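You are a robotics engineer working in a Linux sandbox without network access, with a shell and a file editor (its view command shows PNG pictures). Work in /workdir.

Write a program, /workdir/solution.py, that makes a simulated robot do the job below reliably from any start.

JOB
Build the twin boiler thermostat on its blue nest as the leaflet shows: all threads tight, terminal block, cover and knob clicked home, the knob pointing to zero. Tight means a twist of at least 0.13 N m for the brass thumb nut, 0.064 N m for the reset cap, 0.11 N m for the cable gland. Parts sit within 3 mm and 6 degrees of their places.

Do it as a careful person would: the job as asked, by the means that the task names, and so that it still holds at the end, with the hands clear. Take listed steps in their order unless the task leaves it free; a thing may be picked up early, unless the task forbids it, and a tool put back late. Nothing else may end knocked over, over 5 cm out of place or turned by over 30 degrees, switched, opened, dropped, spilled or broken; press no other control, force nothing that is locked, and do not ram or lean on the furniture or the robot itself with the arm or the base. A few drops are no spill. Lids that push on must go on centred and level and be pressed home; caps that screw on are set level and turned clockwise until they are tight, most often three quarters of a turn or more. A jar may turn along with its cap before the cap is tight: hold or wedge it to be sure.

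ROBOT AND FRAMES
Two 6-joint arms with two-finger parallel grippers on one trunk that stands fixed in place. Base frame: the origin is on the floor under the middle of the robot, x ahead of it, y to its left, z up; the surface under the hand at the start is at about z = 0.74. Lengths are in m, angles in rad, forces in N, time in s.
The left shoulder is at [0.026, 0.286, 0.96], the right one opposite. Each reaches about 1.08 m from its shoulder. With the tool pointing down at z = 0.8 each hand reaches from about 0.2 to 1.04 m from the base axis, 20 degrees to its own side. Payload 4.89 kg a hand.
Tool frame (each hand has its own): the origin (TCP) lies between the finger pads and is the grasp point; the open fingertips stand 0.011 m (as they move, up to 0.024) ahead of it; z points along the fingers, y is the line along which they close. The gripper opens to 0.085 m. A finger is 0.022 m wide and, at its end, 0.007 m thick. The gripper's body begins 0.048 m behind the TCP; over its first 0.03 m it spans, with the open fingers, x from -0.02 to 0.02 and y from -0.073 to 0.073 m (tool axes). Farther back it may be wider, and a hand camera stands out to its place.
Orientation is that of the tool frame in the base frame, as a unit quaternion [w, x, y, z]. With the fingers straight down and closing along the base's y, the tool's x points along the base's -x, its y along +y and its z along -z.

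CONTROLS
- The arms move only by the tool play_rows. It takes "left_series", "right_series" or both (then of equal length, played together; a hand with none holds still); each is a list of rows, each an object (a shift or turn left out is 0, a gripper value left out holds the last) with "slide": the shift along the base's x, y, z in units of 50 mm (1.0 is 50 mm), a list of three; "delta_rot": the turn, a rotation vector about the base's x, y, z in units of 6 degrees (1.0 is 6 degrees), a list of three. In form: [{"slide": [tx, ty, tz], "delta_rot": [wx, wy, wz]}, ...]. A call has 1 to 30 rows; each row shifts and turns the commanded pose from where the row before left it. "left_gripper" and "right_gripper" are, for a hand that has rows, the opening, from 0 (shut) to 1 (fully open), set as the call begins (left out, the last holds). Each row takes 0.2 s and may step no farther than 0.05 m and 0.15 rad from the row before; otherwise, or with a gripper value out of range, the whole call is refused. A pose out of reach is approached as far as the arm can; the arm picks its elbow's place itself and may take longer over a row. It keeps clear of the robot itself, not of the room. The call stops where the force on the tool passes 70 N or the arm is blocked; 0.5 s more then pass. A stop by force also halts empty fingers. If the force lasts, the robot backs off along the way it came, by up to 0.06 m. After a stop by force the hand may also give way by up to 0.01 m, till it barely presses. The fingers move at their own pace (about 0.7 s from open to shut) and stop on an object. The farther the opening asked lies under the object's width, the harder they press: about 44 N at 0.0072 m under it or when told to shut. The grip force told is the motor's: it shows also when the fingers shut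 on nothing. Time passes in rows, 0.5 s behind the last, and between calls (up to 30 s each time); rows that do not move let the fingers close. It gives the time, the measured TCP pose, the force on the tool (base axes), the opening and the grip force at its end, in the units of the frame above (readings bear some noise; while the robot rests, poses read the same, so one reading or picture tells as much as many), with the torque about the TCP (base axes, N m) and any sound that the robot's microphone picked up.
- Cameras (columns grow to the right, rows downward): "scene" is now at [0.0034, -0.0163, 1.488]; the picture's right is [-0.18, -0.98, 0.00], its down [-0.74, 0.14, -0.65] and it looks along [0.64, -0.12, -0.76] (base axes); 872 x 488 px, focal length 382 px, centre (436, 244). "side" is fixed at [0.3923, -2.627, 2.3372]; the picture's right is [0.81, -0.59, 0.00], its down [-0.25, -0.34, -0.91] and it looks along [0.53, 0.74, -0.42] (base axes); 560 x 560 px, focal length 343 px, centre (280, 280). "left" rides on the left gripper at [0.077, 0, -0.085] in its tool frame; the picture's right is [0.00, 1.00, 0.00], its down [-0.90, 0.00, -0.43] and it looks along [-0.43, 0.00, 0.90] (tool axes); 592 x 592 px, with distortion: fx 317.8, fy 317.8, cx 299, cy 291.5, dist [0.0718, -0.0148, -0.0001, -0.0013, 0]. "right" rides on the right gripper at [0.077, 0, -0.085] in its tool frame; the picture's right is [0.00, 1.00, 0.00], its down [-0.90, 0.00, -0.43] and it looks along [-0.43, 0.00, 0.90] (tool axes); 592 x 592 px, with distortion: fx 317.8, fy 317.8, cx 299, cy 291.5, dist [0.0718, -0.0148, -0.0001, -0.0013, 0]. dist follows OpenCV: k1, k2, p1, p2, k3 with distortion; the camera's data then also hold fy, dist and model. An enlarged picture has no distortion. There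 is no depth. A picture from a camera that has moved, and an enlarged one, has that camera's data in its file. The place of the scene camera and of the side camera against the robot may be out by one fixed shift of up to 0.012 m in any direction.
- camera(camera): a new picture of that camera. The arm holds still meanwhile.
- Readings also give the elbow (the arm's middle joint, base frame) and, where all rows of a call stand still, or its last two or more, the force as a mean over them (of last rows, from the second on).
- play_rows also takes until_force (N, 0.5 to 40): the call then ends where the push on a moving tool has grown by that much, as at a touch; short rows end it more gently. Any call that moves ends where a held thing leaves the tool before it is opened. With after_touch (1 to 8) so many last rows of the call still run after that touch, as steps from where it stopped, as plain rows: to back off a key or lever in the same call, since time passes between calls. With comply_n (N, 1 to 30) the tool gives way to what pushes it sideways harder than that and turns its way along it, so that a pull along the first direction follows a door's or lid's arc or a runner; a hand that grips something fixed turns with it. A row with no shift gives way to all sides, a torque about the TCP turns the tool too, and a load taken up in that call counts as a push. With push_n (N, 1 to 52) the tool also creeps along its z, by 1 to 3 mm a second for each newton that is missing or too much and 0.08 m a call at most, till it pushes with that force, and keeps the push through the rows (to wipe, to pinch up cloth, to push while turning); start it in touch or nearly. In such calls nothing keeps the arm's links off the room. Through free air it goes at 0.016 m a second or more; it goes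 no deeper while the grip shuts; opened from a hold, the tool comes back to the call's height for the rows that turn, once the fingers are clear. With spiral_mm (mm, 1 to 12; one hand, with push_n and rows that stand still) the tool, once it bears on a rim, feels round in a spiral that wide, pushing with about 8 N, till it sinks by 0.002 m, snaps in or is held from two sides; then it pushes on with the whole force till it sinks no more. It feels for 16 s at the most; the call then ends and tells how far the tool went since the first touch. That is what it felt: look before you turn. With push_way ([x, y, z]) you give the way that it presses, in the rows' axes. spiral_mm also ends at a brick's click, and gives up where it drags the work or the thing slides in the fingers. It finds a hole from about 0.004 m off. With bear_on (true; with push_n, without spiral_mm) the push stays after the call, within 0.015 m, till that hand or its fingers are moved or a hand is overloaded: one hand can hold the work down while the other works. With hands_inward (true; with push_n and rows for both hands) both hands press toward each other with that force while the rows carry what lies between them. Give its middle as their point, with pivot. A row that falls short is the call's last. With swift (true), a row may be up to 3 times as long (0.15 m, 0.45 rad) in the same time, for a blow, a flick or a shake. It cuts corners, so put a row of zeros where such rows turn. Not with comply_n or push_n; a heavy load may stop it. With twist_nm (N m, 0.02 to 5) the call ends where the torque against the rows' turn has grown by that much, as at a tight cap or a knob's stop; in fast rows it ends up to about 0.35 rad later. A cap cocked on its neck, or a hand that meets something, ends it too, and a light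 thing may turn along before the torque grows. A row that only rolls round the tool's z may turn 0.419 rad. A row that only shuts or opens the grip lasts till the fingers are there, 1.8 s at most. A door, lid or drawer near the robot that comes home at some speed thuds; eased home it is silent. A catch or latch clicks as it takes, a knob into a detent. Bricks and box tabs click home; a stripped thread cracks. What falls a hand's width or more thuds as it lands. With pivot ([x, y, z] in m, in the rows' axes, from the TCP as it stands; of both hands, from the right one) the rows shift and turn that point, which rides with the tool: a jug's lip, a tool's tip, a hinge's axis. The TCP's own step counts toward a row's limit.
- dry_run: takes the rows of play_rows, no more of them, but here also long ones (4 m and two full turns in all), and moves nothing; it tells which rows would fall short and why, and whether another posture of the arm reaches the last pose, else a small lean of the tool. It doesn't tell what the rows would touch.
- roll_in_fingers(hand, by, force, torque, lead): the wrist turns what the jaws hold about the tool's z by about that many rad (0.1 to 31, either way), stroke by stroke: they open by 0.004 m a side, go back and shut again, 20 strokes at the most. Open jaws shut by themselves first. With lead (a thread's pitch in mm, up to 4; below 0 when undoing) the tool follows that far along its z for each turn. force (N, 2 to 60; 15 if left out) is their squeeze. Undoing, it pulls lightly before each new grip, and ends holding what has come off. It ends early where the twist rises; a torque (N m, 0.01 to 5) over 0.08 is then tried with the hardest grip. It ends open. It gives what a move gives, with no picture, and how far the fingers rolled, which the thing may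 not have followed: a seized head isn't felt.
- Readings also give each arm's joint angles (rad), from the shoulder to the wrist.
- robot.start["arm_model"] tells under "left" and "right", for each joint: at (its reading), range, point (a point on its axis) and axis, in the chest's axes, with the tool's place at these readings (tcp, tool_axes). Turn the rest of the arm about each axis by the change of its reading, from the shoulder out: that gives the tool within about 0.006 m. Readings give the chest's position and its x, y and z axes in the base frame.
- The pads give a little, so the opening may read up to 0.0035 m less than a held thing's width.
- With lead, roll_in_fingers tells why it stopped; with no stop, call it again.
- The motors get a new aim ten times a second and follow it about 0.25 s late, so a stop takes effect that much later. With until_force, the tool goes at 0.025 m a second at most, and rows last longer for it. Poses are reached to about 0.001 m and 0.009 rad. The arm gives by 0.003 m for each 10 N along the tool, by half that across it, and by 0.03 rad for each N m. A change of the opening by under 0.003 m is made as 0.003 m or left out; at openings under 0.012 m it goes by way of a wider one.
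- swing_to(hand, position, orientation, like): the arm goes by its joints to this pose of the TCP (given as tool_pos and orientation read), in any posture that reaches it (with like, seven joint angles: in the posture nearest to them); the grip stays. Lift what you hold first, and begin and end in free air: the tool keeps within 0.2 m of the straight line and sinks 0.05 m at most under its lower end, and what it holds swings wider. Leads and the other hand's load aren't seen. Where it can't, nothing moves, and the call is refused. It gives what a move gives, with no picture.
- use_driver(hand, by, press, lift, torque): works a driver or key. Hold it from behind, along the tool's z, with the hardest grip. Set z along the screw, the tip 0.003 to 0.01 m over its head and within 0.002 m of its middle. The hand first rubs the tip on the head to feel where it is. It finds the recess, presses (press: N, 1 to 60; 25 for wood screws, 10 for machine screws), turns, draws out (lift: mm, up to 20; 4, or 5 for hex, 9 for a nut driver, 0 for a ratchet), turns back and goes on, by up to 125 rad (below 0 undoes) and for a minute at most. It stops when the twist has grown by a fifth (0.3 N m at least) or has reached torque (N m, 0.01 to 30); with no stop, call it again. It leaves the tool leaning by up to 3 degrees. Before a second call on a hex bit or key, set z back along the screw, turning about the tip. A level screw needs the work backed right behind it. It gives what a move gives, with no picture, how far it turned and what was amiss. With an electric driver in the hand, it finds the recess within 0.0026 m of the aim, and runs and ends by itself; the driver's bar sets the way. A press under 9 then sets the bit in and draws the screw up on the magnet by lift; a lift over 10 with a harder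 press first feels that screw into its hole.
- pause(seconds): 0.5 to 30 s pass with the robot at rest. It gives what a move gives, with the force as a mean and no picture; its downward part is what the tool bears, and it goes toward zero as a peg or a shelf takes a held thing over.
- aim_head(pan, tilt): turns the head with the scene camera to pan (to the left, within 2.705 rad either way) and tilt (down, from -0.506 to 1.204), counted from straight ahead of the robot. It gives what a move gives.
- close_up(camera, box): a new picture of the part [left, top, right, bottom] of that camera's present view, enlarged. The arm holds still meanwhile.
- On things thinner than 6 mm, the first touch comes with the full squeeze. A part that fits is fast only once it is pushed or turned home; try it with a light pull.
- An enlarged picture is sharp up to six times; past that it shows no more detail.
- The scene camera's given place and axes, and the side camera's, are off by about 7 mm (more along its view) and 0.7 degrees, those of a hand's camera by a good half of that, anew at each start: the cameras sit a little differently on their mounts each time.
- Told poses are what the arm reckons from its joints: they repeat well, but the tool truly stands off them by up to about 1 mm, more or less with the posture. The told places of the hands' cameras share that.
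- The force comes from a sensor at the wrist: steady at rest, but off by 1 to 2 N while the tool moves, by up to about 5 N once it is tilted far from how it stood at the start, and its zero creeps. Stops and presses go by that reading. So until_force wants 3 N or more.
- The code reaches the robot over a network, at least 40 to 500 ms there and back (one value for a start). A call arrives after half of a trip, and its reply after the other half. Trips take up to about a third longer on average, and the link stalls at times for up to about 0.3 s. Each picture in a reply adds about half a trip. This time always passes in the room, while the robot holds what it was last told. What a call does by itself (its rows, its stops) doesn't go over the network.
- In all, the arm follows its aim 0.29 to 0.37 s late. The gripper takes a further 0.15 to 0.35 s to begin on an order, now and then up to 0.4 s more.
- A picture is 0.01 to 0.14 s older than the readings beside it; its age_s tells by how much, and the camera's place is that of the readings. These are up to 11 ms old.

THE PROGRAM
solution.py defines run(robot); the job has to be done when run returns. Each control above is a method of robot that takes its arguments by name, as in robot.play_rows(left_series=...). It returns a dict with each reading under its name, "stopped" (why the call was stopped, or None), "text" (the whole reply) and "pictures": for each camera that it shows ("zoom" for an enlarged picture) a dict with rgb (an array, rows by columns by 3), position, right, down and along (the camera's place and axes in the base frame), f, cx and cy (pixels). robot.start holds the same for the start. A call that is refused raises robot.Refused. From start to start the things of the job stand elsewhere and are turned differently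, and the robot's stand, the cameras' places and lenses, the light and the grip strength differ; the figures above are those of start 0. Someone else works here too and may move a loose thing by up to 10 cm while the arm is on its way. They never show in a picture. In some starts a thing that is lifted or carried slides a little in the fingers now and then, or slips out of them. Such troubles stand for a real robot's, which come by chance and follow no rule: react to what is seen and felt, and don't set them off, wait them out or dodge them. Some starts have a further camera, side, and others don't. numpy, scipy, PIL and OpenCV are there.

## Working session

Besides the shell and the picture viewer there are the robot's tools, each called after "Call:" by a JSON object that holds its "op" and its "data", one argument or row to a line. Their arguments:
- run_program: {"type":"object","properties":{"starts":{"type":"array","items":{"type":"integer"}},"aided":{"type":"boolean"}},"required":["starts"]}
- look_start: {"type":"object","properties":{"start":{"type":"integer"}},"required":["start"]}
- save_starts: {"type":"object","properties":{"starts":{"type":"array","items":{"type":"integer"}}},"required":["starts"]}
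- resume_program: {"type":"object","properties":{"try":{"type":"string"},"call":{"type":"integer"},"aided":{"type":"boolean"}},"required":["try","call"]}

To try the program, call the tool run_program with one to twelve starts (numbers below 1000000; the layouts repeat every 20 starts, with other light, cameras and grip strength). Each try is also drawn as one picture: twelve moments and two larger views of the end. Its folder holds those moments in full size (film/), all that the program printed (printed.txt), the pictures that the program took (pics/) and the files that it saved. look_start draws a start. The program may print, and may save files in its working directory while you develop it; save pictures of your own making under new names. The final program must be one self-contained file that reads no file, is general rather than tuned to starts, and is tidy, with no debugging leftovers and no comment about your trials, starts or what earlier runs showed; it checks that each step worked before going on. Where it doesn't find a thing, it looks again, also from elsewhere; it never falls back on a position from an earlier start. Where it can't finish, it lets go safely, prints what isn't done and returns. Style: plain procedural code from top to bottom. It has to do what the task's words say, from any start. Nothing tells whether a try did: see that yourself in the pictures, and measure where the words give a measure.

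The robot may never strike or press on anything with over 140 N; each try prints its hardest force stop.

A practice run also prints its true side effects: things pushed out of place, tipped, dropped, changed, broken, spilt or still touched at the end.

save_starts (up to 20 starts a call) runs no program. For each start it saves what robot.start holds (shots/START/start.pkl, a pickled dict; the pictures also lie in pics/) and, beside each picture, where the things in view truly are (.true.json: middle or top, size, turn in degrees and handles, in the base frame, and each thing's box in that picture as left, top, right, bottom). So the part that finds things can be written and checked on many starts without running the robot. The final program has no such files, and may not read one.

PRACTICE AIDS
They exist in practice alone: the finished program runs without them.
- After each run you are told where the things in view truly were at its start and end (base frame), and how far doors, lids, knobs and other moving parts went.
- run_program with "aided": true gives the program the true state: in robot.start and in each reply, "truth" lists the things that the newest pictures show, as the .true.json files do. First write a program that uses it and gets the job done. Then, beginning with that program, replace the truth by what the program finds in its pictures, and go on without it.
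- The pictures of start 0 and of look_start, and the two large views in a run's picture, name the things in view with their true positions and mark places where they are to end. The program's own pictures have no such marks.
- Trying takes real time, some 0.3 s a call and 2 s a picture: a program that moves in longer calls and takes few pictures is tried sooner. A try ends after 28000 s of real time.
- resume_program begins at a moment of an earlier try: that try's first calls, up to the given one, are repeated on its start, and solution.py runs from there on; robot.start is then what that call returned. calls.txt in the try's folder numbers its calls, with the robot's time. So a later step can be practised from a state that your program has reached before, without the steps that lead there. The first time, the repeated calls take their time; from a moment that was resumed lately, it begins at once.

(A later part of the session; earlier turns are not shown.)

```bash
cd /workdir; cat src/50_find.py src/55_bench.py
```

```text
# ---------------------------------------------------------------- searching pictures for a model

DIRECTIONS = 8
COLOURS = ('blue', 'red', 'green', 'brass', 'copper', 'cream', 'white', 'grey', 'steel', 'dark', 'bench', 'paper')
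PALE = ('cream', 'white', 'grey', 'steel', 'dark', 'paper')
CREAM = {camera: np.array([225.0, 215.0, 187.0]) for camera in MOUNT_ERROR}


def edge_maps(view, slack):
    """For each direction of edge, how clearly (in per cent) one runs within slack pixels; shrunk by half the slack."""
    if view.whole is not None:
        lines = cv2.dilate(view.lines, np.ones((slack + 3, slack + 3)))[::slack // 2, ::slack // 2]
        return edge_maps(view.whole, slack) >> lines.astype(np.int8)
    if slack in view.cache:
        return view.cache[slack]
    tensor, size, maps = gradients(view.rgb, 0.8 if slack <= 2 else 1.5), 2 * slack - 1, []
    for a in 2 * np.pi * np.arange(DIRECTIONS) / DIRECTIONS:
        power = np.maximum(tensor @ np.float32([1.8 * np.cos(a), 1.8 * np.sin(a), -0.8]), 0)
        clear = cv2.dilate(power / (power + 15 ** 2), np.ones((size, size)))[::slack // 2, ::slack // 2]
        maps.append((100 * cv2.blur(clear, (3, 3)) - 50 * cv2.blur(clear, (15, 15))).astype(np.int8))
    return view.cache.setdefault(slack, np.array(maps)) if slack > 2 else np.array(maps)


def taken_maps(view):
    """For each of COLOURS, the pixels in which a known thing accounts for it; at half size."""
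    return np.unpackbits(view.taken, axis=0, count=len(COLOURS)).view(np.int8)


def ramp(x, zero, one):
    return np.clip((x - zero) / (one - zero), 0, 1)


def colour_maps(view):
    """For each of COLOURS, how much (in per cent) each pixel looks like it; at half size."""
    if view.whole is not None:
        return colour_maps(view.whole) >> taken_maps(view)
    if 'colours' not in view.cache:
        cream = CREAM[view.camera]
        soft = np.log(cv2.blur(view.rgb, (3, 3))[::2, ::2] / cream.astype(np.float32) + 0.037)
        a, b, light = soft[..., 0] - soft[..., 1], soft[..., 2] - soft[..., 1], soft.mean(axis=2)
        blue = ramp(b - a, 0.35, 0.6)
        neutral = ramp(b, -0.02, 0.05) * ramp(a, 0.15, 0.05) * (1 - blue)
        maps = {'blue': blue,
                'red': ramp(a, 0.3, 0.55) * ramp(b + 0.45 * a, -0.08, 0.06),
                'green': ramp(a + b, -0.6, -0.9) * ramp(a, -0.3, -0.5),
                'brass': ramp(b, -0.22, -0.4) * ramp(a, -0.2, -0.05) * ramp(a + 0.35 * b, 0.12, 0.02),
                'copper': ramp(a, 0.12, 0.28) * ramp(b + 0.45 * a, 0, -0.1) * ramp(a + 0.35 * b, 0, 0.1),
                'cream': ramp(light, -0.8, -0.45) * ramp(np.abs(a) + np.abs(b), 0.24, 0.14),
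                'white': ramp(light, -0.7, -0.35) * ramp(np.abs(a) + np.abs(b - 0.06), 0.24, 0.14),
                'grey': neutral * ramp(light, -1.7, -1.2),
                'steel': neutral,
                'dark': ramp(light, -1.0, -1.4) * ramp(b, -0.1, -0.02) * (1 - blue),
                'bench': ramp(a + b, -0.04, -0.14) * ramp(light, -0.3, -0.6),
                'paper': ramp(a + b, -0.14, -0.04) * ramp(light, -1.3, -0.8)}
        view.cache['colours'] = np.array([100 * maps[colour] for colour in COLOURS], np.int8)
    return view.cache['colours']


def spread_directions(count):
    height, around = 1 - (2 * np.arange(count) + 1) / count, np.pi * (3 - np.sqrt(5)) * np.arange(count)
    return np.column_stack([np.sqrt(1 - height ** 2) * np.cos(around), np.sqrt(1 - height ** 2) * np.sin(around), height])


SIGHTS = spread_directions(200)


def template(model, sight):
    """What shows from one of the standard directions: edge samples with tangents, then surface samples with colours."""
    if sight not in model.templates:
        eye = model.middle + SIGHTS[sight] * (0.3 + model.radius)
        edges = facing_edges(model, eye)
        edges = edges[~hidden(model, model.points[edges], eye)]
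        lengths = np.cumsum(model.weights[edges] * np.linalg.norm(np.cross(model.tangents[edges], SIGHTS[sight]), axis=1))
        edges = edges[np.searchsorted(lengths, (np.arange(120) + 0.5) / 120 * lengths[-1])]
        skin = np.flatnonzero(model.normals @ SIGHTS[sight] > 0.25)
        skin = skin[::len(skin) // 300 + 1]
        skin = skin[~hidden(model, model.skin[skin], eye)]
        skin = skin[np.linspace(0, len(skin) - 1, 60).astype(int)]
        paints = np.argmax(model.colours[skin, None] == COLOURS, axis=1)
        model.templates[sight] = np.block([[model.points[edges].T, model.skin[skin].T],
                                           [model.tangents[edges].T, np.tile(paints, (3, 1))]]).astype(np.float32)
    return model.templates[sight]


def summed(maps, layers, u, v, offsets):
    """Means over each row of samples with the samples moved by each offset, and the share of them that lies in the maps."""
    rows, columns = maps.shape[1:]
    valid = (u > 1) & (u < columns - 2) & (v > 1) & (v < rows - 2)
    places = np.where(valid, (layers * rows + (v + 0.5).astype(int)) * columns + (u + 0.5).astype(int), -maps.size)
    maps.flat[0] = 0
    sums = [maps.take(places + offset, mode='clip').sum(axis=1, dtype=np.int32) for offset in np.round(offsets).astype(int) @ [1, columns]]
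    return np.column_stack(sums) / (100 * u.shape[1]), valid.mean(axis=1, keepdims=True)


def scan(model, poses, view, shrink, maps, offsets, stride):
    """How well the model's edges, and its colours, agree with a picture's maps, for each pose under each offset."""
    local, n = (inverse(eye_pose(view)) @ poses).astype(np.float32), 120 // stride
    rots = local[:, :3, :3]
    middles = rots @ model.middle + local[:, :3, 3]
    sights, which = np.unique(np.argmin((middles[:, None] @ rots)[:, 0] @ SIGHTS.T, axis=1), return_inverse=True)
    samples = np.array([template(model, sight)[:, ::stride] for sight in sights])[which]
    points, tangents = rots @ samples[:, :3] + local[:, :3, 3:], rots @ samples[:, 3:, :n]
    x, y = points[:, 0] / points[:, 2], points[:, 1] / points[:, 2]
    across = np.arctan2(x[:, :n] * tangents[:, 2] - tangents[:, 0], tangents[:, 1] - y[:, :n] * tangents[:, 2])
    u, v = x * float(view.f) + float(view.centre[0]), y * float(view.f) + float(view.centre[1])
    bins = np.round(across / np.pi * DIRECTIONS).astype(int) % DIRECTIONS
    return (summed(maps[0], bins, u[:, :n] / shrink, v[:, :n] / shrink, offsets / shrink),
            summed(maps[1], samples[:, 3, n:].astype(int), u[:, n:] / 2, v[:, n:] / 2, offsets / 2))


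def square_of_shifts(radius, step, heights=(0.0,)):
    steps = np.arange(-round(radius / step), round(radius / step) + 1) * step
    return np.array([(x, y, z) for x in steps for y in steps for z in heights])


def ranked(model, poses, views, slack, shifts=np.zeros((1, 3)), stride=1):
    """Each pose under its best shift, those that agree best with the pictures first."""
    poses = np.asarray(poses)
    sums, counts = np.zeros((2, len(poses), len(shifts)), np.float32), np.zeros((2, len(poses), 1), np.float32)
    for view in views:
        middles = apply(inverse(eye_pose(view)), poses[:, :3, :3] @ model.middle + poses[:, :3, 3])
        near = np.flatnonzero(inside(view, pixels(view, middles), -0.5 * model.radius * view.f / 0.4) & (middles[:, 2] > 0.05))
        if not len(near):
            continue
        middle = middles[near].mean(axis=0)
        offsets = pixels(view, middle + shifts @ eye_pose(view)[:3, :3]) - pixels(view, middle)
        shrink = 2 ** int(np.clip(np.round(np.log2(slack * view.f / middle[2])), 1, 5) - 1)
        maps = edge_maps(view, 2 * shrink), colour_maps(view)
        for some in np.array_split(near, len(near) // 1000 + 1):
            for i, (means, shares) in enumerate(scan(model, poses[some], view, shrink, maps, offsets, stride)):
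                sums[i, some] += means
                counts[i, some] += shares
    scores = sums[0] / (counts[0] + 0.3) + 0.6 * sums[1] / (counts[1] + 0.3)
    best = np.argsort(-scores.max(axis=1))[:25000]
    poses = poses[best].astype(float)
    poses[:, :3, 3] += shifts[scores[best].argmax(axis=1)]
    return poses


def best_shift(model, poses, views, radius, step):
    return ranked(model, poses, views, 0.7 * step, square_of_shifts(radius, step))[0]


def share_in_view(view, model, pose):
    local = apply(inverse(eye_pose(view)) @ pose, model.cloud[::len(model.cloud) // 40 + 1])
    return np.mean(inside(view, pixels(view, local)))


def sampled_skin(view, model, pose, others):
    """Pixel places and colours of some of the model's surface samples that this picture shows."""
    local = inverse(eye_pose(view)) @ pose
    skin = np.flatnonzero(dot(model.normals, unit(inverse(local)[:3, 3] - model.skin)) > 0.3)
    skin = skin[::len(skin) // 400 + 1]
    skin = skin[unblocked(view, model, pose, model.skin[skin], others)]
    return pixels(view, apply(local, model.skin[skin])), model.colours[skin]


def colour_score(model, pose, views, others):
    """How far the pictures show the model's colours where they should be; small patches count for more than their size."""
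    sums, counts = np.zeros(len(COLOURS)), np.zeros(len(COLOURS))
    for view in views:
        uv, colours = sampled_skin(view, model, pose, others)
        layers, (columns, rows) = np.argmax(colours[:, None] == COLOURS, axis=1), np.round(uv / 2).astype(int).T
        np.add.at(sums, layers, colour_maps(view)[layers, rows, columns] / 100)
        np.add.at(counts, layers, 1)
    return np.sum(sums / np.sqrt(counts + 1e-9)) / (np.sqrt(counts).sum() + 1)


def unexplained(view, known):
    """The picture with the colours and edges that the known things account for toned down."""
    taken, lines = np.zeros(colour_maps(view).shape, np.uint8), np.zeros(view.rgb.shape[:2], np.uint8)
    for model, pose in known + view.blockers:
        local = inverse(eye_pose(view)) @ pose
        middle = apply(local, model.middle)
        if model is BACK_PANEL or not inside(view, pixels(view, middle), -2 * view.f * model.radius / max(middle[2], 0.05)):
            continue
        for corners, paint in zip(model.slabs, model.paints):
            hull = cv2.convexHull(np.round(pixels(view, apply(local, corners)) / 2).astype(np.int32))
            cv2.fillConvexPoly(taken[COLOURS.index(paint)], hull, 1)
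        uv = pixels(view, apply(local, model.points[facing_edges(model, inverse(local)[:3, 3])]))
        columns, rows = np.round(uv[inside(view, uv)]).astype(int).T
        lines[rows, columns] = 1
    pale, grow = [COLOURS.index(colour) for colour in PALE], 2 * int(view.f / 900 + 1) + 1
    taken[pale] = taken[pale].max(axis=0)
    taken = np.array([cv2.dilate(mask, np.ones((grow, grow))) for mask in taken])
    return SimpleNamespace(**{**vars(view), 'whole': view, 'lines': lines, 'taken': np.packbits(taken, axis=0)})


def colour_spots(views, colour, size, heights, low, high):
    """Places over a part of the bench where the pictures agree on this colour."""
    pitch, layer = max(3 * MM, size / 4), COLOURS.index(colour)
    columns, rows = ((high - low) / pitch).astype(int) + 1
    votes = np.zeros((len(heights), rows, columns, 2), np.float32)
    for view in views:
        taken = taken_maps(view)
        shown = cv2.dilate(colour_maps(view.whole)[layer] * (1 - taken[layer]) / np.float32(100), np.ones((3, 3)))
        layers = np.dstack([shown, np.maximum(1 - 0.8 * taken.max(axis=0), shown)]).astype(np.float32)
        lens = np.array([[view.f, 0, view.centre[0]], [0, view.f, view.centre[1]], [0, 0, 2]])
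        for vote, height in zip(votes, heights):
            plane = (inverse(eye_pose(view)) @ cell.nest @ frame(pos=(*low, height)))[:3, [0, 1, 3]] * [pitch, pitch, 1]
            vote += cv2.warpPerspective(layers, lens @ plane, (columns, rows), flags=cv2.INTER_LINEAR | cv2.WARP_INVERSE_MAP)
    agreed = votes[..., 0] / (votes[..., 1] + 0.1 + 0.05 * min(len(views), 10))
    agreed = np.array([cv2.GaussianBlur(level, (0, 0), size / pitch / 3) for level in agreed])
    levels, j, i = np.nonzero(agreed > max(0.2, 0.4 * agreed.max()))
    places, strength = np.column_stack([low[0] + i * pitch, low[1] + j * pitch, heights[levels]]), agreed[levels, j, i]
    spots = []
    while len(places) and len(spots) < np.clip(0.25 / size, 6, 24):
        spots.append(places[strength.argmax()])
        distance = np.linalg.norm(places - spots[-1], axis=1)
        keep = distance > max(6 * MM, size * 0.6)
        places, strength = places[keep], (strength * np.where(distance < 20 * MM + size, 0.88, 1))[keep]
    return apply(cell.nest, np.reshape(spots, (-1, 3)))


def orientations(kind, anyhow):
    """Ways in which a part of this kind is likely to lie; with anyhow, all ways."""
    model, tilts = kind.model, np.radians(np.arange(0, 181, 3))
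    gap = np.clip(model.radius / 7, 3.5 * MM, 12 * MM) * (1.5 if anyhow else 1)
    ups = np.column_stack([np.sin(tilts), 0 * tilts, np.cos(tilts)]) if kind.round else spread_directions(2000)
    leans = np.arccos(np.clip((ups @ kind.rests.T).max(axis=1), -1, 1))
    ups = np.concatenate([kind.rests, ups[np.argsort(leans)][:np.sum(anyhow | (leans < kind.lean))]])
    rots, chosen = np.array([aligning(up, UP) for up in ups]), []
    while len(rots):
        chosen.append(rots[0])
        moves = (rots - rots[0]) @ (model.corners - model.middle)[::len(model.corners) // 60 + 1].T
        rots = rots[np.linalg.norm(moves, axis=1).max(axis=1) > gap]
    spins = np.array([turn(UP * yaw) for yaw in np.linspace(0, 2 * np.pi, round(2 * np.pi * model.radius / gap), endpoint=False)])
    return np.concatenate([spins[:1 if kind.round and abs(rot[2, 2]) > 0.999 else None] @ rot for rot in chosen])


def apart(kind, a, b):
    """The farthest that a corner of the part's box lies from itself between two poses, turns that change nothing aside."""
    corners = np.array([kind.model.low, kind.model.high, kind.model.middle + [0, 0, kind.model.radius / 2]])
    corners, turns = (corners * [0, 0, 1], kind.turns[:1]) if kind.round else (corners, kind.turns)
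    return min(np.linalg.norm(apply(a @ turned, corners) - apply(b, corners), axis=1).max() for turned in turns)


def overlap(model, pose, things):
    """How deep the model reaches into the bench or any of these things."""
    points = apply(pose, model.cloud[::len(model.cloud) // 300 + 1])
    depths = [-clearance(other, apply(inverse(place), points), MM).min() for other, place in things]
    return max([cell.table - points[:, 2].min(), *depths])


def candidates(kind, views, low, high, known, anyhow):
    """Poses in which a part of this kind may lie on a part of the bench, the likeliest first."""
    model, (colour, size, marks) = kind.model, kind.mark
    rots = orientations(kind, anyhow)
    rots, marks = np.repeat(rots, len(marks), axis=0), np.tile(marks, (len(rots), 1))
    drops = dot(rots[:, 2], marks) - np.min(rots[:, 2] @ model.corners.T, axis=1)
    skyline = skylines(known, model.radius)[0] - cell.table if anyhow else np.zeros(GRID_SIZE)
    rises, step = np.minimum(skyline, 0.16) + 0.016, np.clip(size / 5, 2.5 * MM, 5 * MM)
    x, y = np.meshgrid(np.arange(low[0], high[0], 9 * MM), np.arange(low[1], high[1], 9 * MM))
    region = apply(cell.nest, np.column_stack([x.ravel(), y.ravel(), 0 * x.ravel()]))
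    if colour:
        heights = np.arange(max(drops.min() - size / 4, 2 * MM), drops.max() + rises[grid_index(region)].max(), max(4 * MM, size / 2))
        spots = colour_spots(views, colour, size, heights, low, high)
        shifts = square_of_shifts(max(size / 3, step), step, (-step, 0, step))
    else:
        spots = region + (drops[0] + rises[grid_index(region)][:, None] - 0.016) * UP
        spots = np.unique(np.concatenate([spots, region + drops[0] * UP]), axis=0)
        rots, drops, shifts = rots[:1], drops[:1], square_of_shifts(3 * MM, 3 * MM, (0, 3 * MM))
    for other, place in known:
        spots = spots[clearance(other, apply(inverse(place), spots), MM) > -MM]
    air = spots[:, None, 2] - cell.table - drops
    i, j = np.nonzero((air > -6 * MM - size / 2) & (air < rises[grid_index(spots)][:, None]))
    poses = np.tile(np.eye(4, dtype=np.float32), (len(i), 1, 1))
    poses[:, :3, :3] = rots.astype(np.float32)[j]
    poses[:, :3, 3] = spots[i] - dot(rots, marks[:, None])[j] - np.minimum(air[i, j, None], 0) * UP
    if len(poses) * len(shifts) > 25000:
        poses = ranked(model, poses, views, 2.2 * step, stride=3)[:25000 // len(shifts)]
    return ranked(model, poses, views, step, shifts) if len(poses) else []


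def views_of(model, pose, views, count=7):
    """The pictures that show most of a thing."""
    shares = np.array([share_in_view(view, model, pose) for view in views])
    return [views[i] for i in np.argsort(-shares, kind='stable')[:count] if shares[i] > 0.25]


def judged(kind, pose, views, known, reach):
    """The pose fitted to the pictures, and how well they bear it out; zero if they don't."""
    near = views_of(kind.model, pose, views)
    pose, edges = fit_pose(kind.model, pose, near, reach, [0.005] * 3 + [0.15] * 3, known)
    colours = colour_score(kind.model, pose, near, known)
    likely = edges > 0.15 and colours > 0.2 and overlap(kind.model, pose, known) < 4 * MM
    return SimpleNamespace(pose=pose, edges=edges, colours=colours, score=(edges + 0.5 * colours) * likely)


def flipped(kind, pose, flip):
    """The pose with the part turned about its own middle."""
    return pose @ frame(turn(flip), kind.model.middle - turn(flip) @ kind.model.middle)


def polished(kind, fit, views, known):
    """The best of a fit, of its close neighbours and of the same turned end for end."""
    model, step, fits = kind.model, np.clip(kind.model.radius / 15, MM, 3 * MM), [fit]
    wobbles = [np.zeros(3), *(sign * 2.5 * step / model.radius * axis for axis in np.eye(3) for sign in (-1, 1))]
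    for flip in kind.flips:
        poses = [flipped(kind, flipped(kind, fit.pose, flip), wobble) for wobble in wobbles]
        shifts = square_of_shifts(3 * step, step, step * np.arange(-2, 3))
        fits.append(judged(kind, ranked(model, poses, views_of(model, fit.pose, views), step, shifts)[0], views, known, 2 * step))
    return max(fits, key=lambda other: other.score)


def search(kind, views, low, high, known, anyhow=False):
    """The fit of a part of this kind that lies on a part of the bench and isn't among the known things, or None."""
    tried, fits = [], []
    for pose in candidates(kind, [unexplained(view, known) for view in views], low, high, known, anyhow)[:1000]:
        if all(apart(kind, pose, other) > 0.6 * kind.model.radius for other in tried):
            tried.append(pose)
            fits.append(judged(kind, pose, views, known, np.clip(kind.model.radius / 6, 3 * MM, 8 * MM)))
            if len(fits) >= (4 if any(fit.score and fit.edges > 0.4 for fit in fits) else 10):
                break
    best = max(fits, key=lambda fit: fit.score, default=None)
    if best and best.score:
        best = polished(kind, best, views, known)
        return best if best.edges > 0.33 else None
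    return None


# ---------------------------------------------------------------- the bench and the cameras' true places


def find_nest(view):
    """The nest's pose from one picture, or None."""
    x, y = np.meshgrid(np.arange(0.2, 1.2, 0.004), np.arange(-0.9, 0.9, 0.004))
    places = np.stack([x, y, np.full_like(x, cell.table + 0.02)], axis=-1)
    uv = pixels(view, apply(inverse(eye_pose(view)), places))
    blue = lookup(colour_maps(view)[COLOURS.index('blue')] / np.float32(100), np.clip(uv / 2, -1, 1000)) * inside(view, uv)
    density = cv2.GaussianBlur(blue, (0, 0), 8) - cv2.GaussianBlur(blue, (0, 0), 24)
    for _ in range(3):
        seed = places.reshape(-1, 3)[density.argmax()] - 0.02 * UP
        density[np.linalg.norm(places - seed, axis=-1) < 0.15] = -1
        poses = [frame(turn(UP * yaw), seed) for yaw in np.radians(np.arange(-170, -10, 4))]
        pose = best_shift(NEST, poses, [view], 0.05, 0.005)
        pose, score = fit_pose(NEST, pose, [view], 8 * MM, [0.01, 0.01, 0.0001, 0.001, 0.001, 0.05])
        if score > 0.35:
            return pose
    return None


def set_nest(pose):
    cell.nest = pose
    cell.fixtures = {name: (model, pose @ place) for name, (model, place) in FIXTURES.items()}
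    cell.walls = [(LEAFLET_ROOM, pose), (BACK_PANEL, pose)]


def calibrate(hand, views):
    """Find where the hand's camera sits on its mount, from its pictures of the fixtures.
    Gives the nest's pose and how well the pictures bear it out."""
    spread = np.array([0.006] * 3 + [0.008] * 3 + [0.02, 0.02, 0.0005, 0.0005, 0.0005, 0.03])

    def locate(x, match):
        return inverse(match.view.told @ twist(x[:6])) @ cell.nest @ twist(x[6:]) @ match.place

    def matched(view, model, place, pose, reach):
        match = match_edges(view, model, pose, reach)
        if match:
            match.place = place
        return match

    matches, x = [], np.zeros(12)
    for view in views:
        if share_in_view(view, NEST, cell.nest) > 0.6:
            pose = best_shift(NEST, [cell.nest], [view], 0.03, 0.003)
            pose, score = fit_pose(NEST, pose, [view], 5 * MM, [0.01] * 3 + [0.02] * 3)
            if score > 0.3:
                matches.append(matched(view, NEST, at(), pose, 0.7 * MM))
    if not matches:
        return cell.nest, 0.0
    for width in (20, 8, 3, 1.5):
        x = solve(matches, locate, x, spread, width * MM)
    for reach in (4, 2, 1, 0.7):
        MOUNT_ERROR[hand], nest = twist(x[:6]), cell.nest @ twist(x[6:])
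        matches = [matched(view, model, place, nest @ place, reach * MM) for view in views for model, place in FIXTURES.values()
                   if share_in_view(view, model, nest @ place) > 0.3]
        matches = [match for match in matches if match]
        x = solve(matches, locate, x, spread, reach * MM / 2.2)
    MOUNT_ERROR[hand] = twist(x[:6])
    return cell.nest @ twist(x[6:]), edge_score(matches, lambda match: locate(x, match)) if matches else 0.0


def balance(hand, views):
    """Note how the holders' cream looks to this camera."""
    samples = []
    for view in views:
        for model, pose in cell.fixtures.values():
            uv, colours = sampled_skin(view, model, pose, [])
            columns, rows = np.round(uv[colours == 'cream']).astype(int).T
            samples.append(view.rgb[rows, columns].astype(float))
        view.cache.pop('colours', None)
    samples = np.concatenate(samples)
    clear = samples[(samples.max(axis=1) < 250) & (samples.min(axis=1) > 90)]
    if len(clear) > 50:
        CREAM[hand] = np.median(clear / clear[:, 1:2], axis=0) * np.median(samples[:, 1])


def find_leaflet(views):
    """The pose of the leaflet's stand."""
    pose = cell.nest @ at(0, 245)
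    for x, y, yaw in ((20, 8, 2.5), (4, 2, 0.5)):
        poses = [pose @ at(i * x, j * y, 0, np.radians(k * yaw)) for i in range(-10, 11) for j in range(-8, 9) for k in range(-8, 9)]
        pose = ranked(LEAFLET_FOOT, poses, views, y * MM, stride=2)[0]
    return ranked(LEAFLET, [pose @ at(x) for x in range(-48, 49, 3)], views, 5 * MM)[0]
```

```bash
cd /workdir; cat src/60_plan.py src/65_look.py
```

```text
# ---------------------------------------------------------------- choosing grasps and places to put things down

FIELD_LOW, FIELD_STEP, FIELD_SIZE = np.array([-76.0, 0.0, -170.0]), np.array([1.0, 0.5, 1.0]), np.array([194, 184, 208])
ROOMY = 10.0


def padded_boxes(gap, closed):
    """The gripper's boxes, with a safety margin around all but the fingers."""
    boxes = gripper_boxes(gap, closed)
    boxes[2:] += [-2, 2, -2, 2, -2, 2]
    return boxes


@lru_cache(maxsize=3)
def gripper_field(gap, closed):
    """Distances, in tenths of a millimetre, from all that the gripper sweeps as it comes in along its z and closes."""
    grid = [low + step * np.arange(size) for low, step, size in zip(FIELD_LOW, FIELD_STEP, FIELD_SIZE)]
    field = np.full(FIELD_SIZE, 10 * ROOMY, np.int8)
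    for x0, x1, y0, y1, _, z1 in padded_boxes(gap, closed):
        x, y, z = (np.clip(10 * np.maximum(low - values, values - high), -50, 10 * ROOMY).astype(np.int8)
                   for values, low, high in zip(grid, (x0, y0, -1000), (x1, y1, z1)))
        np.minimum(field, np.maximum(np.maximum(x[:, None, None], y[:, None]), z), out=field)
    return field


def room_for_gripper(tools, gap, closed, points):
    """For each tool pose, how far (mm) the gripper stays from these points on its way in."""
    field, room = gripper_field(gap, closed), np.full(len(tools), ROOMY)
    if not len(points):
        return room
    scale, points = (1 / (MM * FIELD_STEP)), np.column_stack([points, np.ones(len(points))]).T.astype(np.float32)
    for first in range(0, len(tools), 20):
        local = (np.linalg.inv(tools[first:first + 20])[:, :3] * scale[:, None]).astype(np.float32) @ points
        np.abs(local[:, 1], out=local[:, 1])
        x, y, z = (np.clip(local[:, i] + np.float32(0.5 - FIELD_LOW[i] / FIELD_STEP[i]), 0, FIELD_SIZE[i] - 1).astype(np.int32)
                   for i in range(3))
        room[first:first + 20] = field.take((x * FIELD_SIZE[1] + y) * FIELD_SIZE[2] + z).min(axis=1) / 10
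    return room


def room_over_table(tools, gap, closed):
    """For each tool pose, how far (mm) the gripper stays above the bench."""
    boxes, up = padded_boxes(gap, closed), tools[:, 2, None, :3]
    lowest = np.minimum(up[..., 0] * boxes[:, 0], up[..., 0] * boxes[:, 1]) - np.abs(up[..., 1]) * boxes[:, 3] + up[..., 2] * boxes[:, 5]
    return (tools[:, 2, 3] - cell.table) / MM + lowest.min(axis=1)


def points_near(things, place, reach):
    """Surface points of these things within reach of a place, thinned out with the distance."""
    points = np.concatenate([np.zeros((0, 3))] + [apply(pose, model.cloud) for model, pose in things])
    distance = np.linalg.norm(points - place, axis=1)
    points, size = points[distance < reach], np.where(distance < 0.06, 1.5 * MM, 5 * MM)[distance < reach]
    points, size = points[np.argsort(-points[:, 2])], size[np.argsort(-points[:, 2])]
    cells = (points / size[:, None] + 2000).astype(np.int64) @ [1, 2 ** 14, 2 ** 28]
    return points[np.unique(cells, return_index=True)[1]]


def pinch_grasps(kind, spot):
    """Tool poses that take a part by one of its pinches, in the part's frame: (pose, cost, lean away from the part's z)."""
    found = []
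    for tilt, roll, aim in product(np.radians([-7, 7, *range(-180, 180, 15)]), (0,) if kind.round else (0, np.pi), spot.aims):
        rot = turn([0, tilt, 0]) @ DOWN @ turn([0, 0, roll])
        middle = np.array([aim, 0, spot.patch[:, 2].mean()])
        local = (spot.patch - middle) @ rot
        square = abs(np.sin(2 * tilt)) < 0.01
        depths = (3.5, 4.5, 5.5, 6.5, 8, 10, 13, 17, 22, 28) if square else (3.7, 4.5, 6.5, 9, 13, 18, 26)
        for side in (0,) if square or spot.width > 50 else (0, -6, 6):
            under = local[np.abs(local[:, 0] - side) < 10.1]
            for depth in (12, 20) if spot.width > 50 else depths:
                tip = under[:, 2].min() + depth
                pressed = under[under[:, 2] < tip - 0.4]
                if tip < under[:, 2].max() + 8:
                    pose = spot.place @ frame(rot, (middle + rot @ [side, 0, tip - fingertip(spot.width)]) * MM)
                    lever = np.linalg.norm(apply(spot.place, (middle + rot @ pressed.mean(axis=0)) * MM)[:2]) / MM
                    hold = 8 / min(depth, 20) + 5 / np.clip(np.linalg.norm(np.ptp(pressed, axis=0)), 1, 20)
                    lean = np.pi if spot.makeshift else angle(pose[:3, 2], -UP)
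                    found.append((pose, hold + lever / 25 + abs(side) / 15 + 4 * spot.makeshift, lean))
    return found


def grasps_of(kind):
    """All grasps of a kind of part in which the gripper touches it with the pads alone."""
    if kind.grasps is None:
        rows = []
        for spot in kind.pinches:
            grasps = pinch_grasps(kind, spot)
            room = room_for_gripper(np.array([g[0] for g in grasps]), spot.width + 6, spot.width + 3, kind.model.cloud)
            rows += [(*grasp, spot.width) for grasp, free in zip(grasps, room) if free >= 0.9]
        kind.grasps = SimpleNamespace(**dict(zip(('poses', 'costs', 'leans', 'widths'), map(np.array, zip(*rows)))))
    return kind.grasps


def levelled(kind, pose):
    """The same pose, with a round part rolled so that its y lies level, or along the nest's if it stands upright."""
    if not kind.round:
        return pose
    axis = pose[:3, 2]
    y = unit(np.cross(UP, axis)) if abs(axis[2]) < 0.99 else unit(np.cross(axis, cell.nest[:3, 0]))
    return frame(np.column_stack([np.cross(y, axis), y, axis]), pose[:3, 3])


def stop_at(pose, base=None, seat=False, drop=0.0, slack=0.0):
    """A place for a part. base: the fixture that it is to go into or onto there. drop: how far it may still sink when let go.
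    slack: for the place where it lies now, how deep it may seem to reach into its neighbours on the way out."""
    return SimpleNamespace(pose=pose, base=base, seat=seat, drop=drop, slack=slack, costs=None)


def base_things(name):
    """A fixture and the parts that are built onto it."""
    built = [(part.kind.model, part.pose) for part in cell.parts if part.seated and name == 'nest']
    return [cell.fixtures[name], *built] if name else []


def on_nest(part, height=0.0):
    """Whether a loose part lies on the nest or close up to it, reaching higher than height."""
    points = apply(inverse(cell.nest) @ part.pose, part.kind.model.cloud)
    return np.any((np.abs(points[:, 0]) < 0.112) & (np.abs(points[:, 1]) < 0.046) & (points[:, 2] > height))


def tools_at(kind, grasps, stop):
    """The tool's poses at a stop, for each grasp and each turn of the part."""
    return (levelled(kind, stop.pose) @ kind.turns)[None] @ grasps.poses[:, None]


def rate_stop(kind, grasps, stop, things, maps):
    """Note at a stop, for each hand, grasp and turn of the part, what it costs to be there."""
    poses = tools_at(kind, grasps, stop)
    stop.costs = np.full((2, *poses.shape[:2]), np.inf, np.float32)
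    points = points_near(things, apply(stop.pose, kind.model.middle), 0.19 + kind.model.radius)
    most_lean = np.pi if not stop.seat else 0.01 if kind.name in THREADS or kind.name in CLICKS else 0.27
    lift = frame(np.zeros((3, 3)), max(0.09, (kind.model.high[2] + 0.05) * bool(stop.base)) * UP) - frame(np.zeros((3, 3)))
    for width in np.unique(grasps.widths):
        wanted = (grasps.widths == width) & (grasps.leans <= most_lean)
        i, j = np.nonzero(wanted[:, None] & (poses[..., 2, 2] < -0.45))
        room = room_over_table(poses[i, j], width + 6, width + 3)
        i, j, room = i[room > 1], j[room > 1], room[room > 1]
        tools, costs = poses[i, j], []
        for hand in SIDE:
            joints, able, balls = posture(hand, tools)
            able &= posture(hand, tools + lift)[1] & posture(hand, tools @ at(z=-85))[1]
            able &= np.all(balls[..., 2] > maps[1][grid_index(balls)] + ARM_RADIUS + 0.01, axis=1)
            strain = 0.06 * joints[:, 5] ** 2 + 0.3 / np.maximum(joints[:, 2], 0.1) + 2 * np.maximum(joints[:, 2] - 2.3, 0)
            costs.append(np.where(able, strain + 3 * (1 + tools[:, 2, 2]) + 0.1 * (hand != cell.working), np.inf))
        tried = np.isfinite(costs).any(axis=0)
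        room[tried] = np.minimum(room[tried], room_for_gripper(tools[tried], width + 6, width + 3, points))
        stop.costs[:, i, j] = np.array(costs) + np.where(room >= 1, 1.5 / np.clip(room, 1, 7), np.inf)
    stop.costs += 8 * stop.seat * grasps.leans[:, None] + 0.5 * (not stop.base)


def part_passes(model, pose, way, things, margin):
    """Whether a part can go from this pose along way, for 0.12 m, without coming nearer to these things than margin."""
    points = points_near(things, apply(pose, model.middle) + 0.06 * way, model.radius + 0.07)
    moved = np.concatenate([points - way * k for k in np.arange(0.003, 0.12, 0.006)])
    return not len(points) or clearance(model, apply(inverse(pose), moved), margin + MM).min() > margin


def way_out(kind, stop, tool_pose, width, others):
    """A direction in which the gripper can take the part away from a stop (or, turned about, bring it there), or None."""
    back, points = -tool_pose[:3, 2], points_near(others, tool_pose[:3, 3], 0.25)
    flat = unit(back * [1, 1, 0])
    around = [thing for thing in others if not any(thing[1] is pose for _, pose in base_things(stop.base))]
    for way in [UP] + ([back, unit(flat + 0.3 * UP)] if stop.slack and back[2] < 0.98 else []):
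        swept = np.array([shifted(tool_pose, way * k) for k in np.arange(0.004, 0.12, 0.006)])
        if room_for_gripper(swept, width + 6, width + 3, points).min() > 0.5 \
                and part_passes(kind.model, stop.pose, way, around, -stop.slack if stop.slack else 1.5 * MM):
            return way
    return None


def free_spots(things, count=7):
    """Places on the bench that lie far from everything, in the order of their room."""
    x, y = np.meshgrid(np.arange(-0.46, 0.461, 0.01), np.arange(-0.13, 0.221, 0.01))
    places = apply(cell.nest, np.column_stack([x.ravel(), y.ravel(), 0 * x.ravel()]))
    heights = skylines(things, 0)[0]
    room = cv2.distanceTransform(np.uint8(heights < cell.table + MM), cv2.DIST_L2, 5)[grid_index(places)] * GRID
    room, spots = np.minimum(room, y.ravel() - BENCH_FRONT) - 0.05 * np.abs(x.ravel()), []
    for _ in range(count):
        spots.append(places[room.argmax()])
        room[np.linalg.norm(places - spots[-1], axis=1) < 0.13] = -1
    return spots


def resting_stops(kind, things):
    """The kind's empty holders, and poses on free spots of the bench."""
    stops = [stop_at(shifted(cell.fixtures[name][1] @ place, 2.5 * MM * UP), name, drop=2.5 * MM) for name, place in kind.holders]
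    stops = [stop for stop in stops if overlap(kind.model, stop.pose, [t for t in things if t is not cell.fixtures[stop.base]]) < 0.5 * MM]
    for spot, up in product(free_spots(things), kind.stands):
        for yaw in [0] if kind.round and up[2] == 1 else np.arange(0, 2 * np.pi, np.pi / 4):
            rot = cell.nest[:3, :3] @ turn(UP * yaw) @ aligning(unit(up), UP)
            pose = frame(rot, spot - (rot @ kind.model.middle) * [1, 1, 0] - (kind.model.corners @ rot[2]).min() * UP)
            points = points_near(things, spot, kind.model.radius + 0.03)
            if not len(points) or clearance(kind.model, apply(inverse(pose), points), 0.012).min() > 0.01:
                stops.append(stop_at(pose))
    return stops


def cheapest_chain(kind, stops, goals):
    """The cheapest chain of moves from the first stop to one of the goals: [(from, to, hand, grasp)], and its cost."""
    best = np.array([stop.costs.min(axis=2) for stop in stops], np.float32).reshape(len(stops), -1)
    costs = np.tile(grasps_of(kind).costs, 2).astype(np.float32) + 4
    totals, chains, open_ones = np.where(np.arange(len(stops)) == 0, 0, np.inf), {0: []}, np.ones(len(stops), bool)
    while np.isfinite(totals[open_ones]).any():
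        here = np.where(open_ones, totals, np.inf).argmin()
        if any(stops[here] is goal for goal in goals):
            return chains[here], totals[here]
        open_ones[here] = False
        moves = best + (best[here] + costs)
        for there in np.flatnonzero(totals[here] + moves.min(axis=1) < totals):
            totals[there] = totals[here] + moves[there].min()
            chains[there] = chains[here] + [(stops[here], stops[there], *divmod(moves[there].argmin(), len(costs) // 2))]
    return None, np.inf


def checked_move(kind, chain, things):
    """The first move of a chain if every move's ways in and out are free; what is not free is struck off."""
    moves, grasps = [], grasps_of(kind)
    for source, target, hand, grasp in chain:
        ends = []
        for stop in (source, target):
            tools = tools_at(kind, grasps, stop)
            pose = tools[grasp, stop.costs[hand, grasp].argmin()]
            way = way_out(kind, stop, pose, grasps.widths[grasp], things)
            if way is None:
                alike = (tools[..., :3, 2] @ pose[:3, 2] > 0.995) & (tools[..., :3, 0] @ pose[:3, 0] > 0.96)
                stop.costs[:, alike] = np.inf
                return None
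            ends.append((pose, way))
        (take, way), (leave, _) = ends
        moves.append(SimpleNamespace(hand=list(SIDE)[hand], width=grasps.widths[grasp], take=take, way=way, leave=leave,
                                     wanted=leave @ inverse(take) @ source.pose, target=target))
    return moves[0]


def plan_move(part, goals, things):
    """The next move that takes a part toward one of the goals, by way of other stops where need be; or None."""
    kind, grasps, maps = part.kind, grasps_of(part.kind), skylines(things, 0.005)
    stops = [stop_at(part.pose, 'nest' if on_nest(part, ON_NEST[2, 3]) else part.base, slack=1.2 * MM * (1 + part.stuck)), *goals]
    rate_stop(kind, grasps, stops[0], things, maps)
    for hand, pose in part.shunned:
        alike = np.abs(np.einsum('gtij,ij->gtj', tools_at(kind, grasps, stops[0])[..., :3, :3], pose[:3, :3])).min(axis=2) > 0.93
        stops[0].costs += 4 * alike * np.where(np.array(list(SIDE)) == hand, 1, 0.5)[:, None, None]
    if not np.isfinite(stops[0].costs).any():
        return None
    for direct in (True, False):
        stops += [] if direct else resting_stops(kind, things)
        for stop in stops:
            if stop.costs is None:
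                rate_stop(kind, grasps, stop, things, maps)
        for _ in range(60):
            chain, cost = cheapest_chain(kind, stops, goals)
            if chain is None or direct and cost > 16:
                break
            move = checked_move(kind, chain, things)
            if move:
                return move
    return None


def plan_for_held(part, things):
    """A move that puts the held part down, as it now sits between the fingers, in a holder or on the bench; or None."""
    grasps = SimpleNamespace(poses=inverse(part.in_hand)[None], widths=np.array([part.width]), leans=np.zeros(1))
    stops, maps, hand = resting_stops(part.kind, things), skylines(things, 0.005), list(SIDE).index(part.hand)
    for stop in stops:
        rate_stop(part.kind, grasps, stop, things, maps)
    stop = min(stops, key=lambda other: other.costs[hand].min(), default=None)
    if stop is None or np.isinf(stop.costs[hand].min()):
        return None
    return SimpleNamespace(wanted=tools_at(part.kind, grasps, stop)[0, stop.costs[hand, 0].argmin()] @ part.in_hand, target=stop)


# ---------------------------------------------------------------- keeping track of the parts

OUTLOOKS = {0: [(x, 20) for x in (-400, -150, 100, 350)], 90: [(x, -40) for x in (330, 0, -350)],
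            180: [(x, 20) for x in (-400, -150, 100, 350)]}
UPSIDE_DOWN = np.array([np.pi, 0, 0])


def new_part(kind):
    """near: where it was last, while its pose is unknown. shunned: grasps that failed. touched: when it was last handled."""
    return SimpleNamespace(kind=kind, pose=None, base=None, seated=False, near=None, tumbled=False, shunned=[],
                           misses=0, stuck=0, slides=0, jams=0, presses=0, touched=0.0)


def loose_parts():
    return [part for part in cell.parts if part.pose is not None and not part.seated]


def lose(part):
    """Give up on where a part was thought to be."""
    part.near, part.pose, part.base = apply(part.pose, part.kind.model.middle), None, None
    part.misses += 1


def refit(kind, pose, views, reach, spread, others=()):
    """As fit_pose, but a round part keeps its roll."""
    new, score = fit_pose(kind.model, pose, views, reach, spread, others)
    return (frame(aligning(pose[:3, 2], new[:3, 2]) @ pose[:3, :3], new[:3, 3]) if kind.round else new), score


def settled(kind, pose):
    """The pose set exactly on one of the part's flat sides if it stands that way on the bench, and whether it does."""
    up = max(np.eye(3), key=lambda axis: abs(axis @ pose[2, :3]))
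    up = pose[:3, :3] @ up * np.sign(up @ pose[2, :3])
    on_bench = apply(pose, kind.model.corners)[:, 2].min() < cell.table + 1.8 * MM
    if not on_bench or angle(up, UP) > min(0.1, 1.2 * MM / kind.model.radius) or kind.round and abs(pose[2, 2]) < 0.9:
        return pose, False
    pivot = frame(pos=apply(pose, kind.model.middle))
    pose = pivot @ frame(aligning(up, UP)) @ inverse(pivot) @ pose
    return shifted(pose, (cell.table - apply(pose, kind.model.corners)[:, 2].min()) * UP), True


def relocate(part, views, reach, least, flips=()):
    """Fit a part, where it was last seen or flipped there, to new pictures. Tells whether they bear it out."""
    kind, others, fits = part.kind, obstacles(part), []
    for flip in (np.zeros(3), *flips):
        pose, flat = settled(kind, flipped(kind, part.pose, flip))
        height, tilt = 0.0001 if flat or part.base else 0.001, 0.002 if flat else 0.04
        pose, score = refit(kind, pose, views, reach, [0.003, 0.003, height, tilt, tilt, 0.08], others)
        fits.append((score - 0.06 * flip.any(), pose))
    score, pose = max(fits, key=lambda fit: fit[0])
    there = score > least and colour_score(kind.model, pose, views, others) > 0.15
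    if there:
        part.pose = pose
    return there


def outlook(hand, target, distance, heading, slant=32):
    """A viewpoint onto target, with the heading against the nest's x; angles in degrees."""
    heading = np.arctan2(cell.nest[1, 0], cell.nest[0, 0]) + np.radians(heading)
    return good_viewpoint(hand, target, distance, heading, np.radians(slant))


def nearest_hands(place):
    return sorted(SIDE, key=lambda hand: np.linalg.norm(place - arm_base(hand)) - 0.15 * (hand == cell.working))


def bench_pictures():
    """Pictures of the whole bench from three directions, new ones each time, and closer ones of the nest."""
    views, swing, cell.looks = [], (0, 35, -35, 18, -18)[cell.looks % 5], cell.looks + 1
    for hand, (heading, places) in product(SIDE, OUTLOOKS.items()):
        for x, y in places:
            poses = {other: outlook(other, (cell.nest @ at(x + swing, y))[:3, 3], 0.385, heading + swing) for other in SIDE}
            able = [other for other in list(SIDE)[::1 if x < 0 else -1] if poses[other] is not None]
            if able[:1] == [hand] and travel(hand, poses[hand], FULL_GAP):
                views += [hand_picture(hand, column, 206, 158) for column in (158, 434)]
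        for model, place in (cell.fixtures['nest'], cell.fixtures['rack']):
            pose = outlook(hand, apply(place, model.middle), 0.27, heading + swing, 35)
            if pose is not None and travel(hand, pose, FULL_GAP):
                views.append(picture_of(hand, apply(place, model.corners), 0.015))
                break
    return views


def pictures_around(place, radius):
    """Pictures of a part of the bench from three or four directions, new ones each time."""
    views, headings, cell.looks = [], [37 * cell.looks + turned for turned in (0, 90, 180, 270)], cell.looks + 1
    for hand in nearest_hands(place):
        poses = {heading: outlook(hand, place, 0.19 + 0.9 * radius, heading) for heading in headings if len(views) < 3}
        poses = [(posture(hand, pose[None])[0][0, 5], heading, pose) for heading, pose in poses.items() if pose is not None]
        for _, heading, pose in sorted(poses, key=lambda entry: entry[0]):
            if travel(hand, pose, FULL_GAP):
                views.append(picture_of(hand, [place], 1.1 * radius))
                headings.remove(heading)
    return views


def take_stock(views, low, high, wanted=None):
    """Check the loose parts that these pictures show well, and search a part of the bench for the missing ones."""
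    for part in loose_parts():
        model, others = part.kind.model, obstacles(part)
        near = [view for view in views_of(model, part.pose, views)
                if len(sampled_skin(view, model, part.pose, others)[0]) > 0.2 * min(len(model.skin), 1000)]
        if len(near) > 1 and not relocate(part, near, 3 * MM, 0.33):
            lose(part)
    for part in 2 * cell.parts:
        if part.pose is None and part is not wanted:
            fit = search(part.kind, views, low, high, obstacles())
            part.pose = fit and fit.pose


def look_for(part):
    """Look again for a part, however it lies: around where it was last, then over the whole bench."""
    fits = []
    for radius in (0.13, 0.24, None) if part.near is not None and part.misses < 4 else (None,):
        if radius:
            place = part.near * [1, 1, 0] + (cell.table + 0.02) * UP
            views, middle = pictures_around(place, radius), apply(inverse(cell.nest), place)[:2]
            low, high = np.maximum(middle - radius, WHOLE_BENCH[0]), np.minimum(middle + radius, WHOLE_BENCH[1])
        else:
            views, (low, high) = bench_pictures(), WHOLE_BENCH
        take_stock(views, low, high, part)
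        for anyhow in (False, True):
            if not anyhow or part.tumbled or not any(fit.edges > 0.6 for fit in fits):
                fit = search(part.kind, views, low, high, obstacles(), anyhow)
                fits += [SimpleNamespace(pose=fit.pose, edges=fit.edges, score=fit.score - 0.05 * anyhow)] if fit else []
        if any(fit.edges > 0.5 for fit in fits):
            break
    part.pose, part.near = max(fits, key=lambda fit: fit.score).pose if fits else None, None


def sight_nest():
    """Find the nest roughly with the head's camera, then with a hand's. Gives the head's picture, or None."""
    for pan in (None, 0, 0.5, -0.5):
        if pan is not None:
            travel('left', park_pose('left'))
            order('aim_head', pan=pan, tilt=0.85)
            order('camera', camera='scene')
        scene = make_view(cell.reading['pictures']['scene'], 'scene')
        nest = find_nest(scene)
        if nest is None:
            continue
        set_nest(nest)
        for hand, heading in product(nearest_hands(nest[:3, 3]), (90, 45, 135)):
            pose = outlook(hand, nest[:3, 3], 0.45, heading)
            seen = find_nest(hand_picture(hand, 296, 200, 200)) if pose is not None and travel(hand, pose, FULL_GAP) else None
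            if seen is not None and angle(seen[:3, 0], nest[:3, 0]) < 0.3:
                set_nest(seen)
                return scene
    return None


def survey_bench():
    """Find the nest, calibrate the hands' cameras on it, and find the leaflet and the parts. Tells whether that worked."""
    scene, views = sight_nest(), []
    if scene is None:
        return False
    for _ in range(3):
        views += bench_pictures()
        nests, scores = zip(*[calibrate(hand, [view for view in views if view.camera == hand]) for hand in SIDE])
        if min(scores) > 0.35:
            break
    else:
        return False
    mean = (nests[0] + nests[1]) / 2
    set_nest(frame(turn(UP * np.arctan2(mean[1, 0], mean[0, 0])), (*mean[:2, 3], cell.table)))
    for hand, seen in zip(SIDE, nests):
        cell.offset[hand] = cell.nest[:3, 3] - seen[:3, 3]
        cell.drift[hand] = cell.drift[hand] + cell.offset[hand]
        own = [view for view in views if view.camera == hand]
        for view in own:
            view.told = shifted(view.told, cell.offset[hand])
            view.blockers = [(model, shifted(pose, cell.offset[hand])) for model, pose in view.blockers]
        balance(hand, own)
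    cell.walls = [(LEAFLET, find_leaflet([*views, scene])), (BACK_PANEL, cell.nest)]
    cell.parts = [new_part(kind) for kind in KINDS.values() for name, _ in STEPS if name == kind.name]
    take_stock(views, *WHOLE_BENCH)
    return True
```

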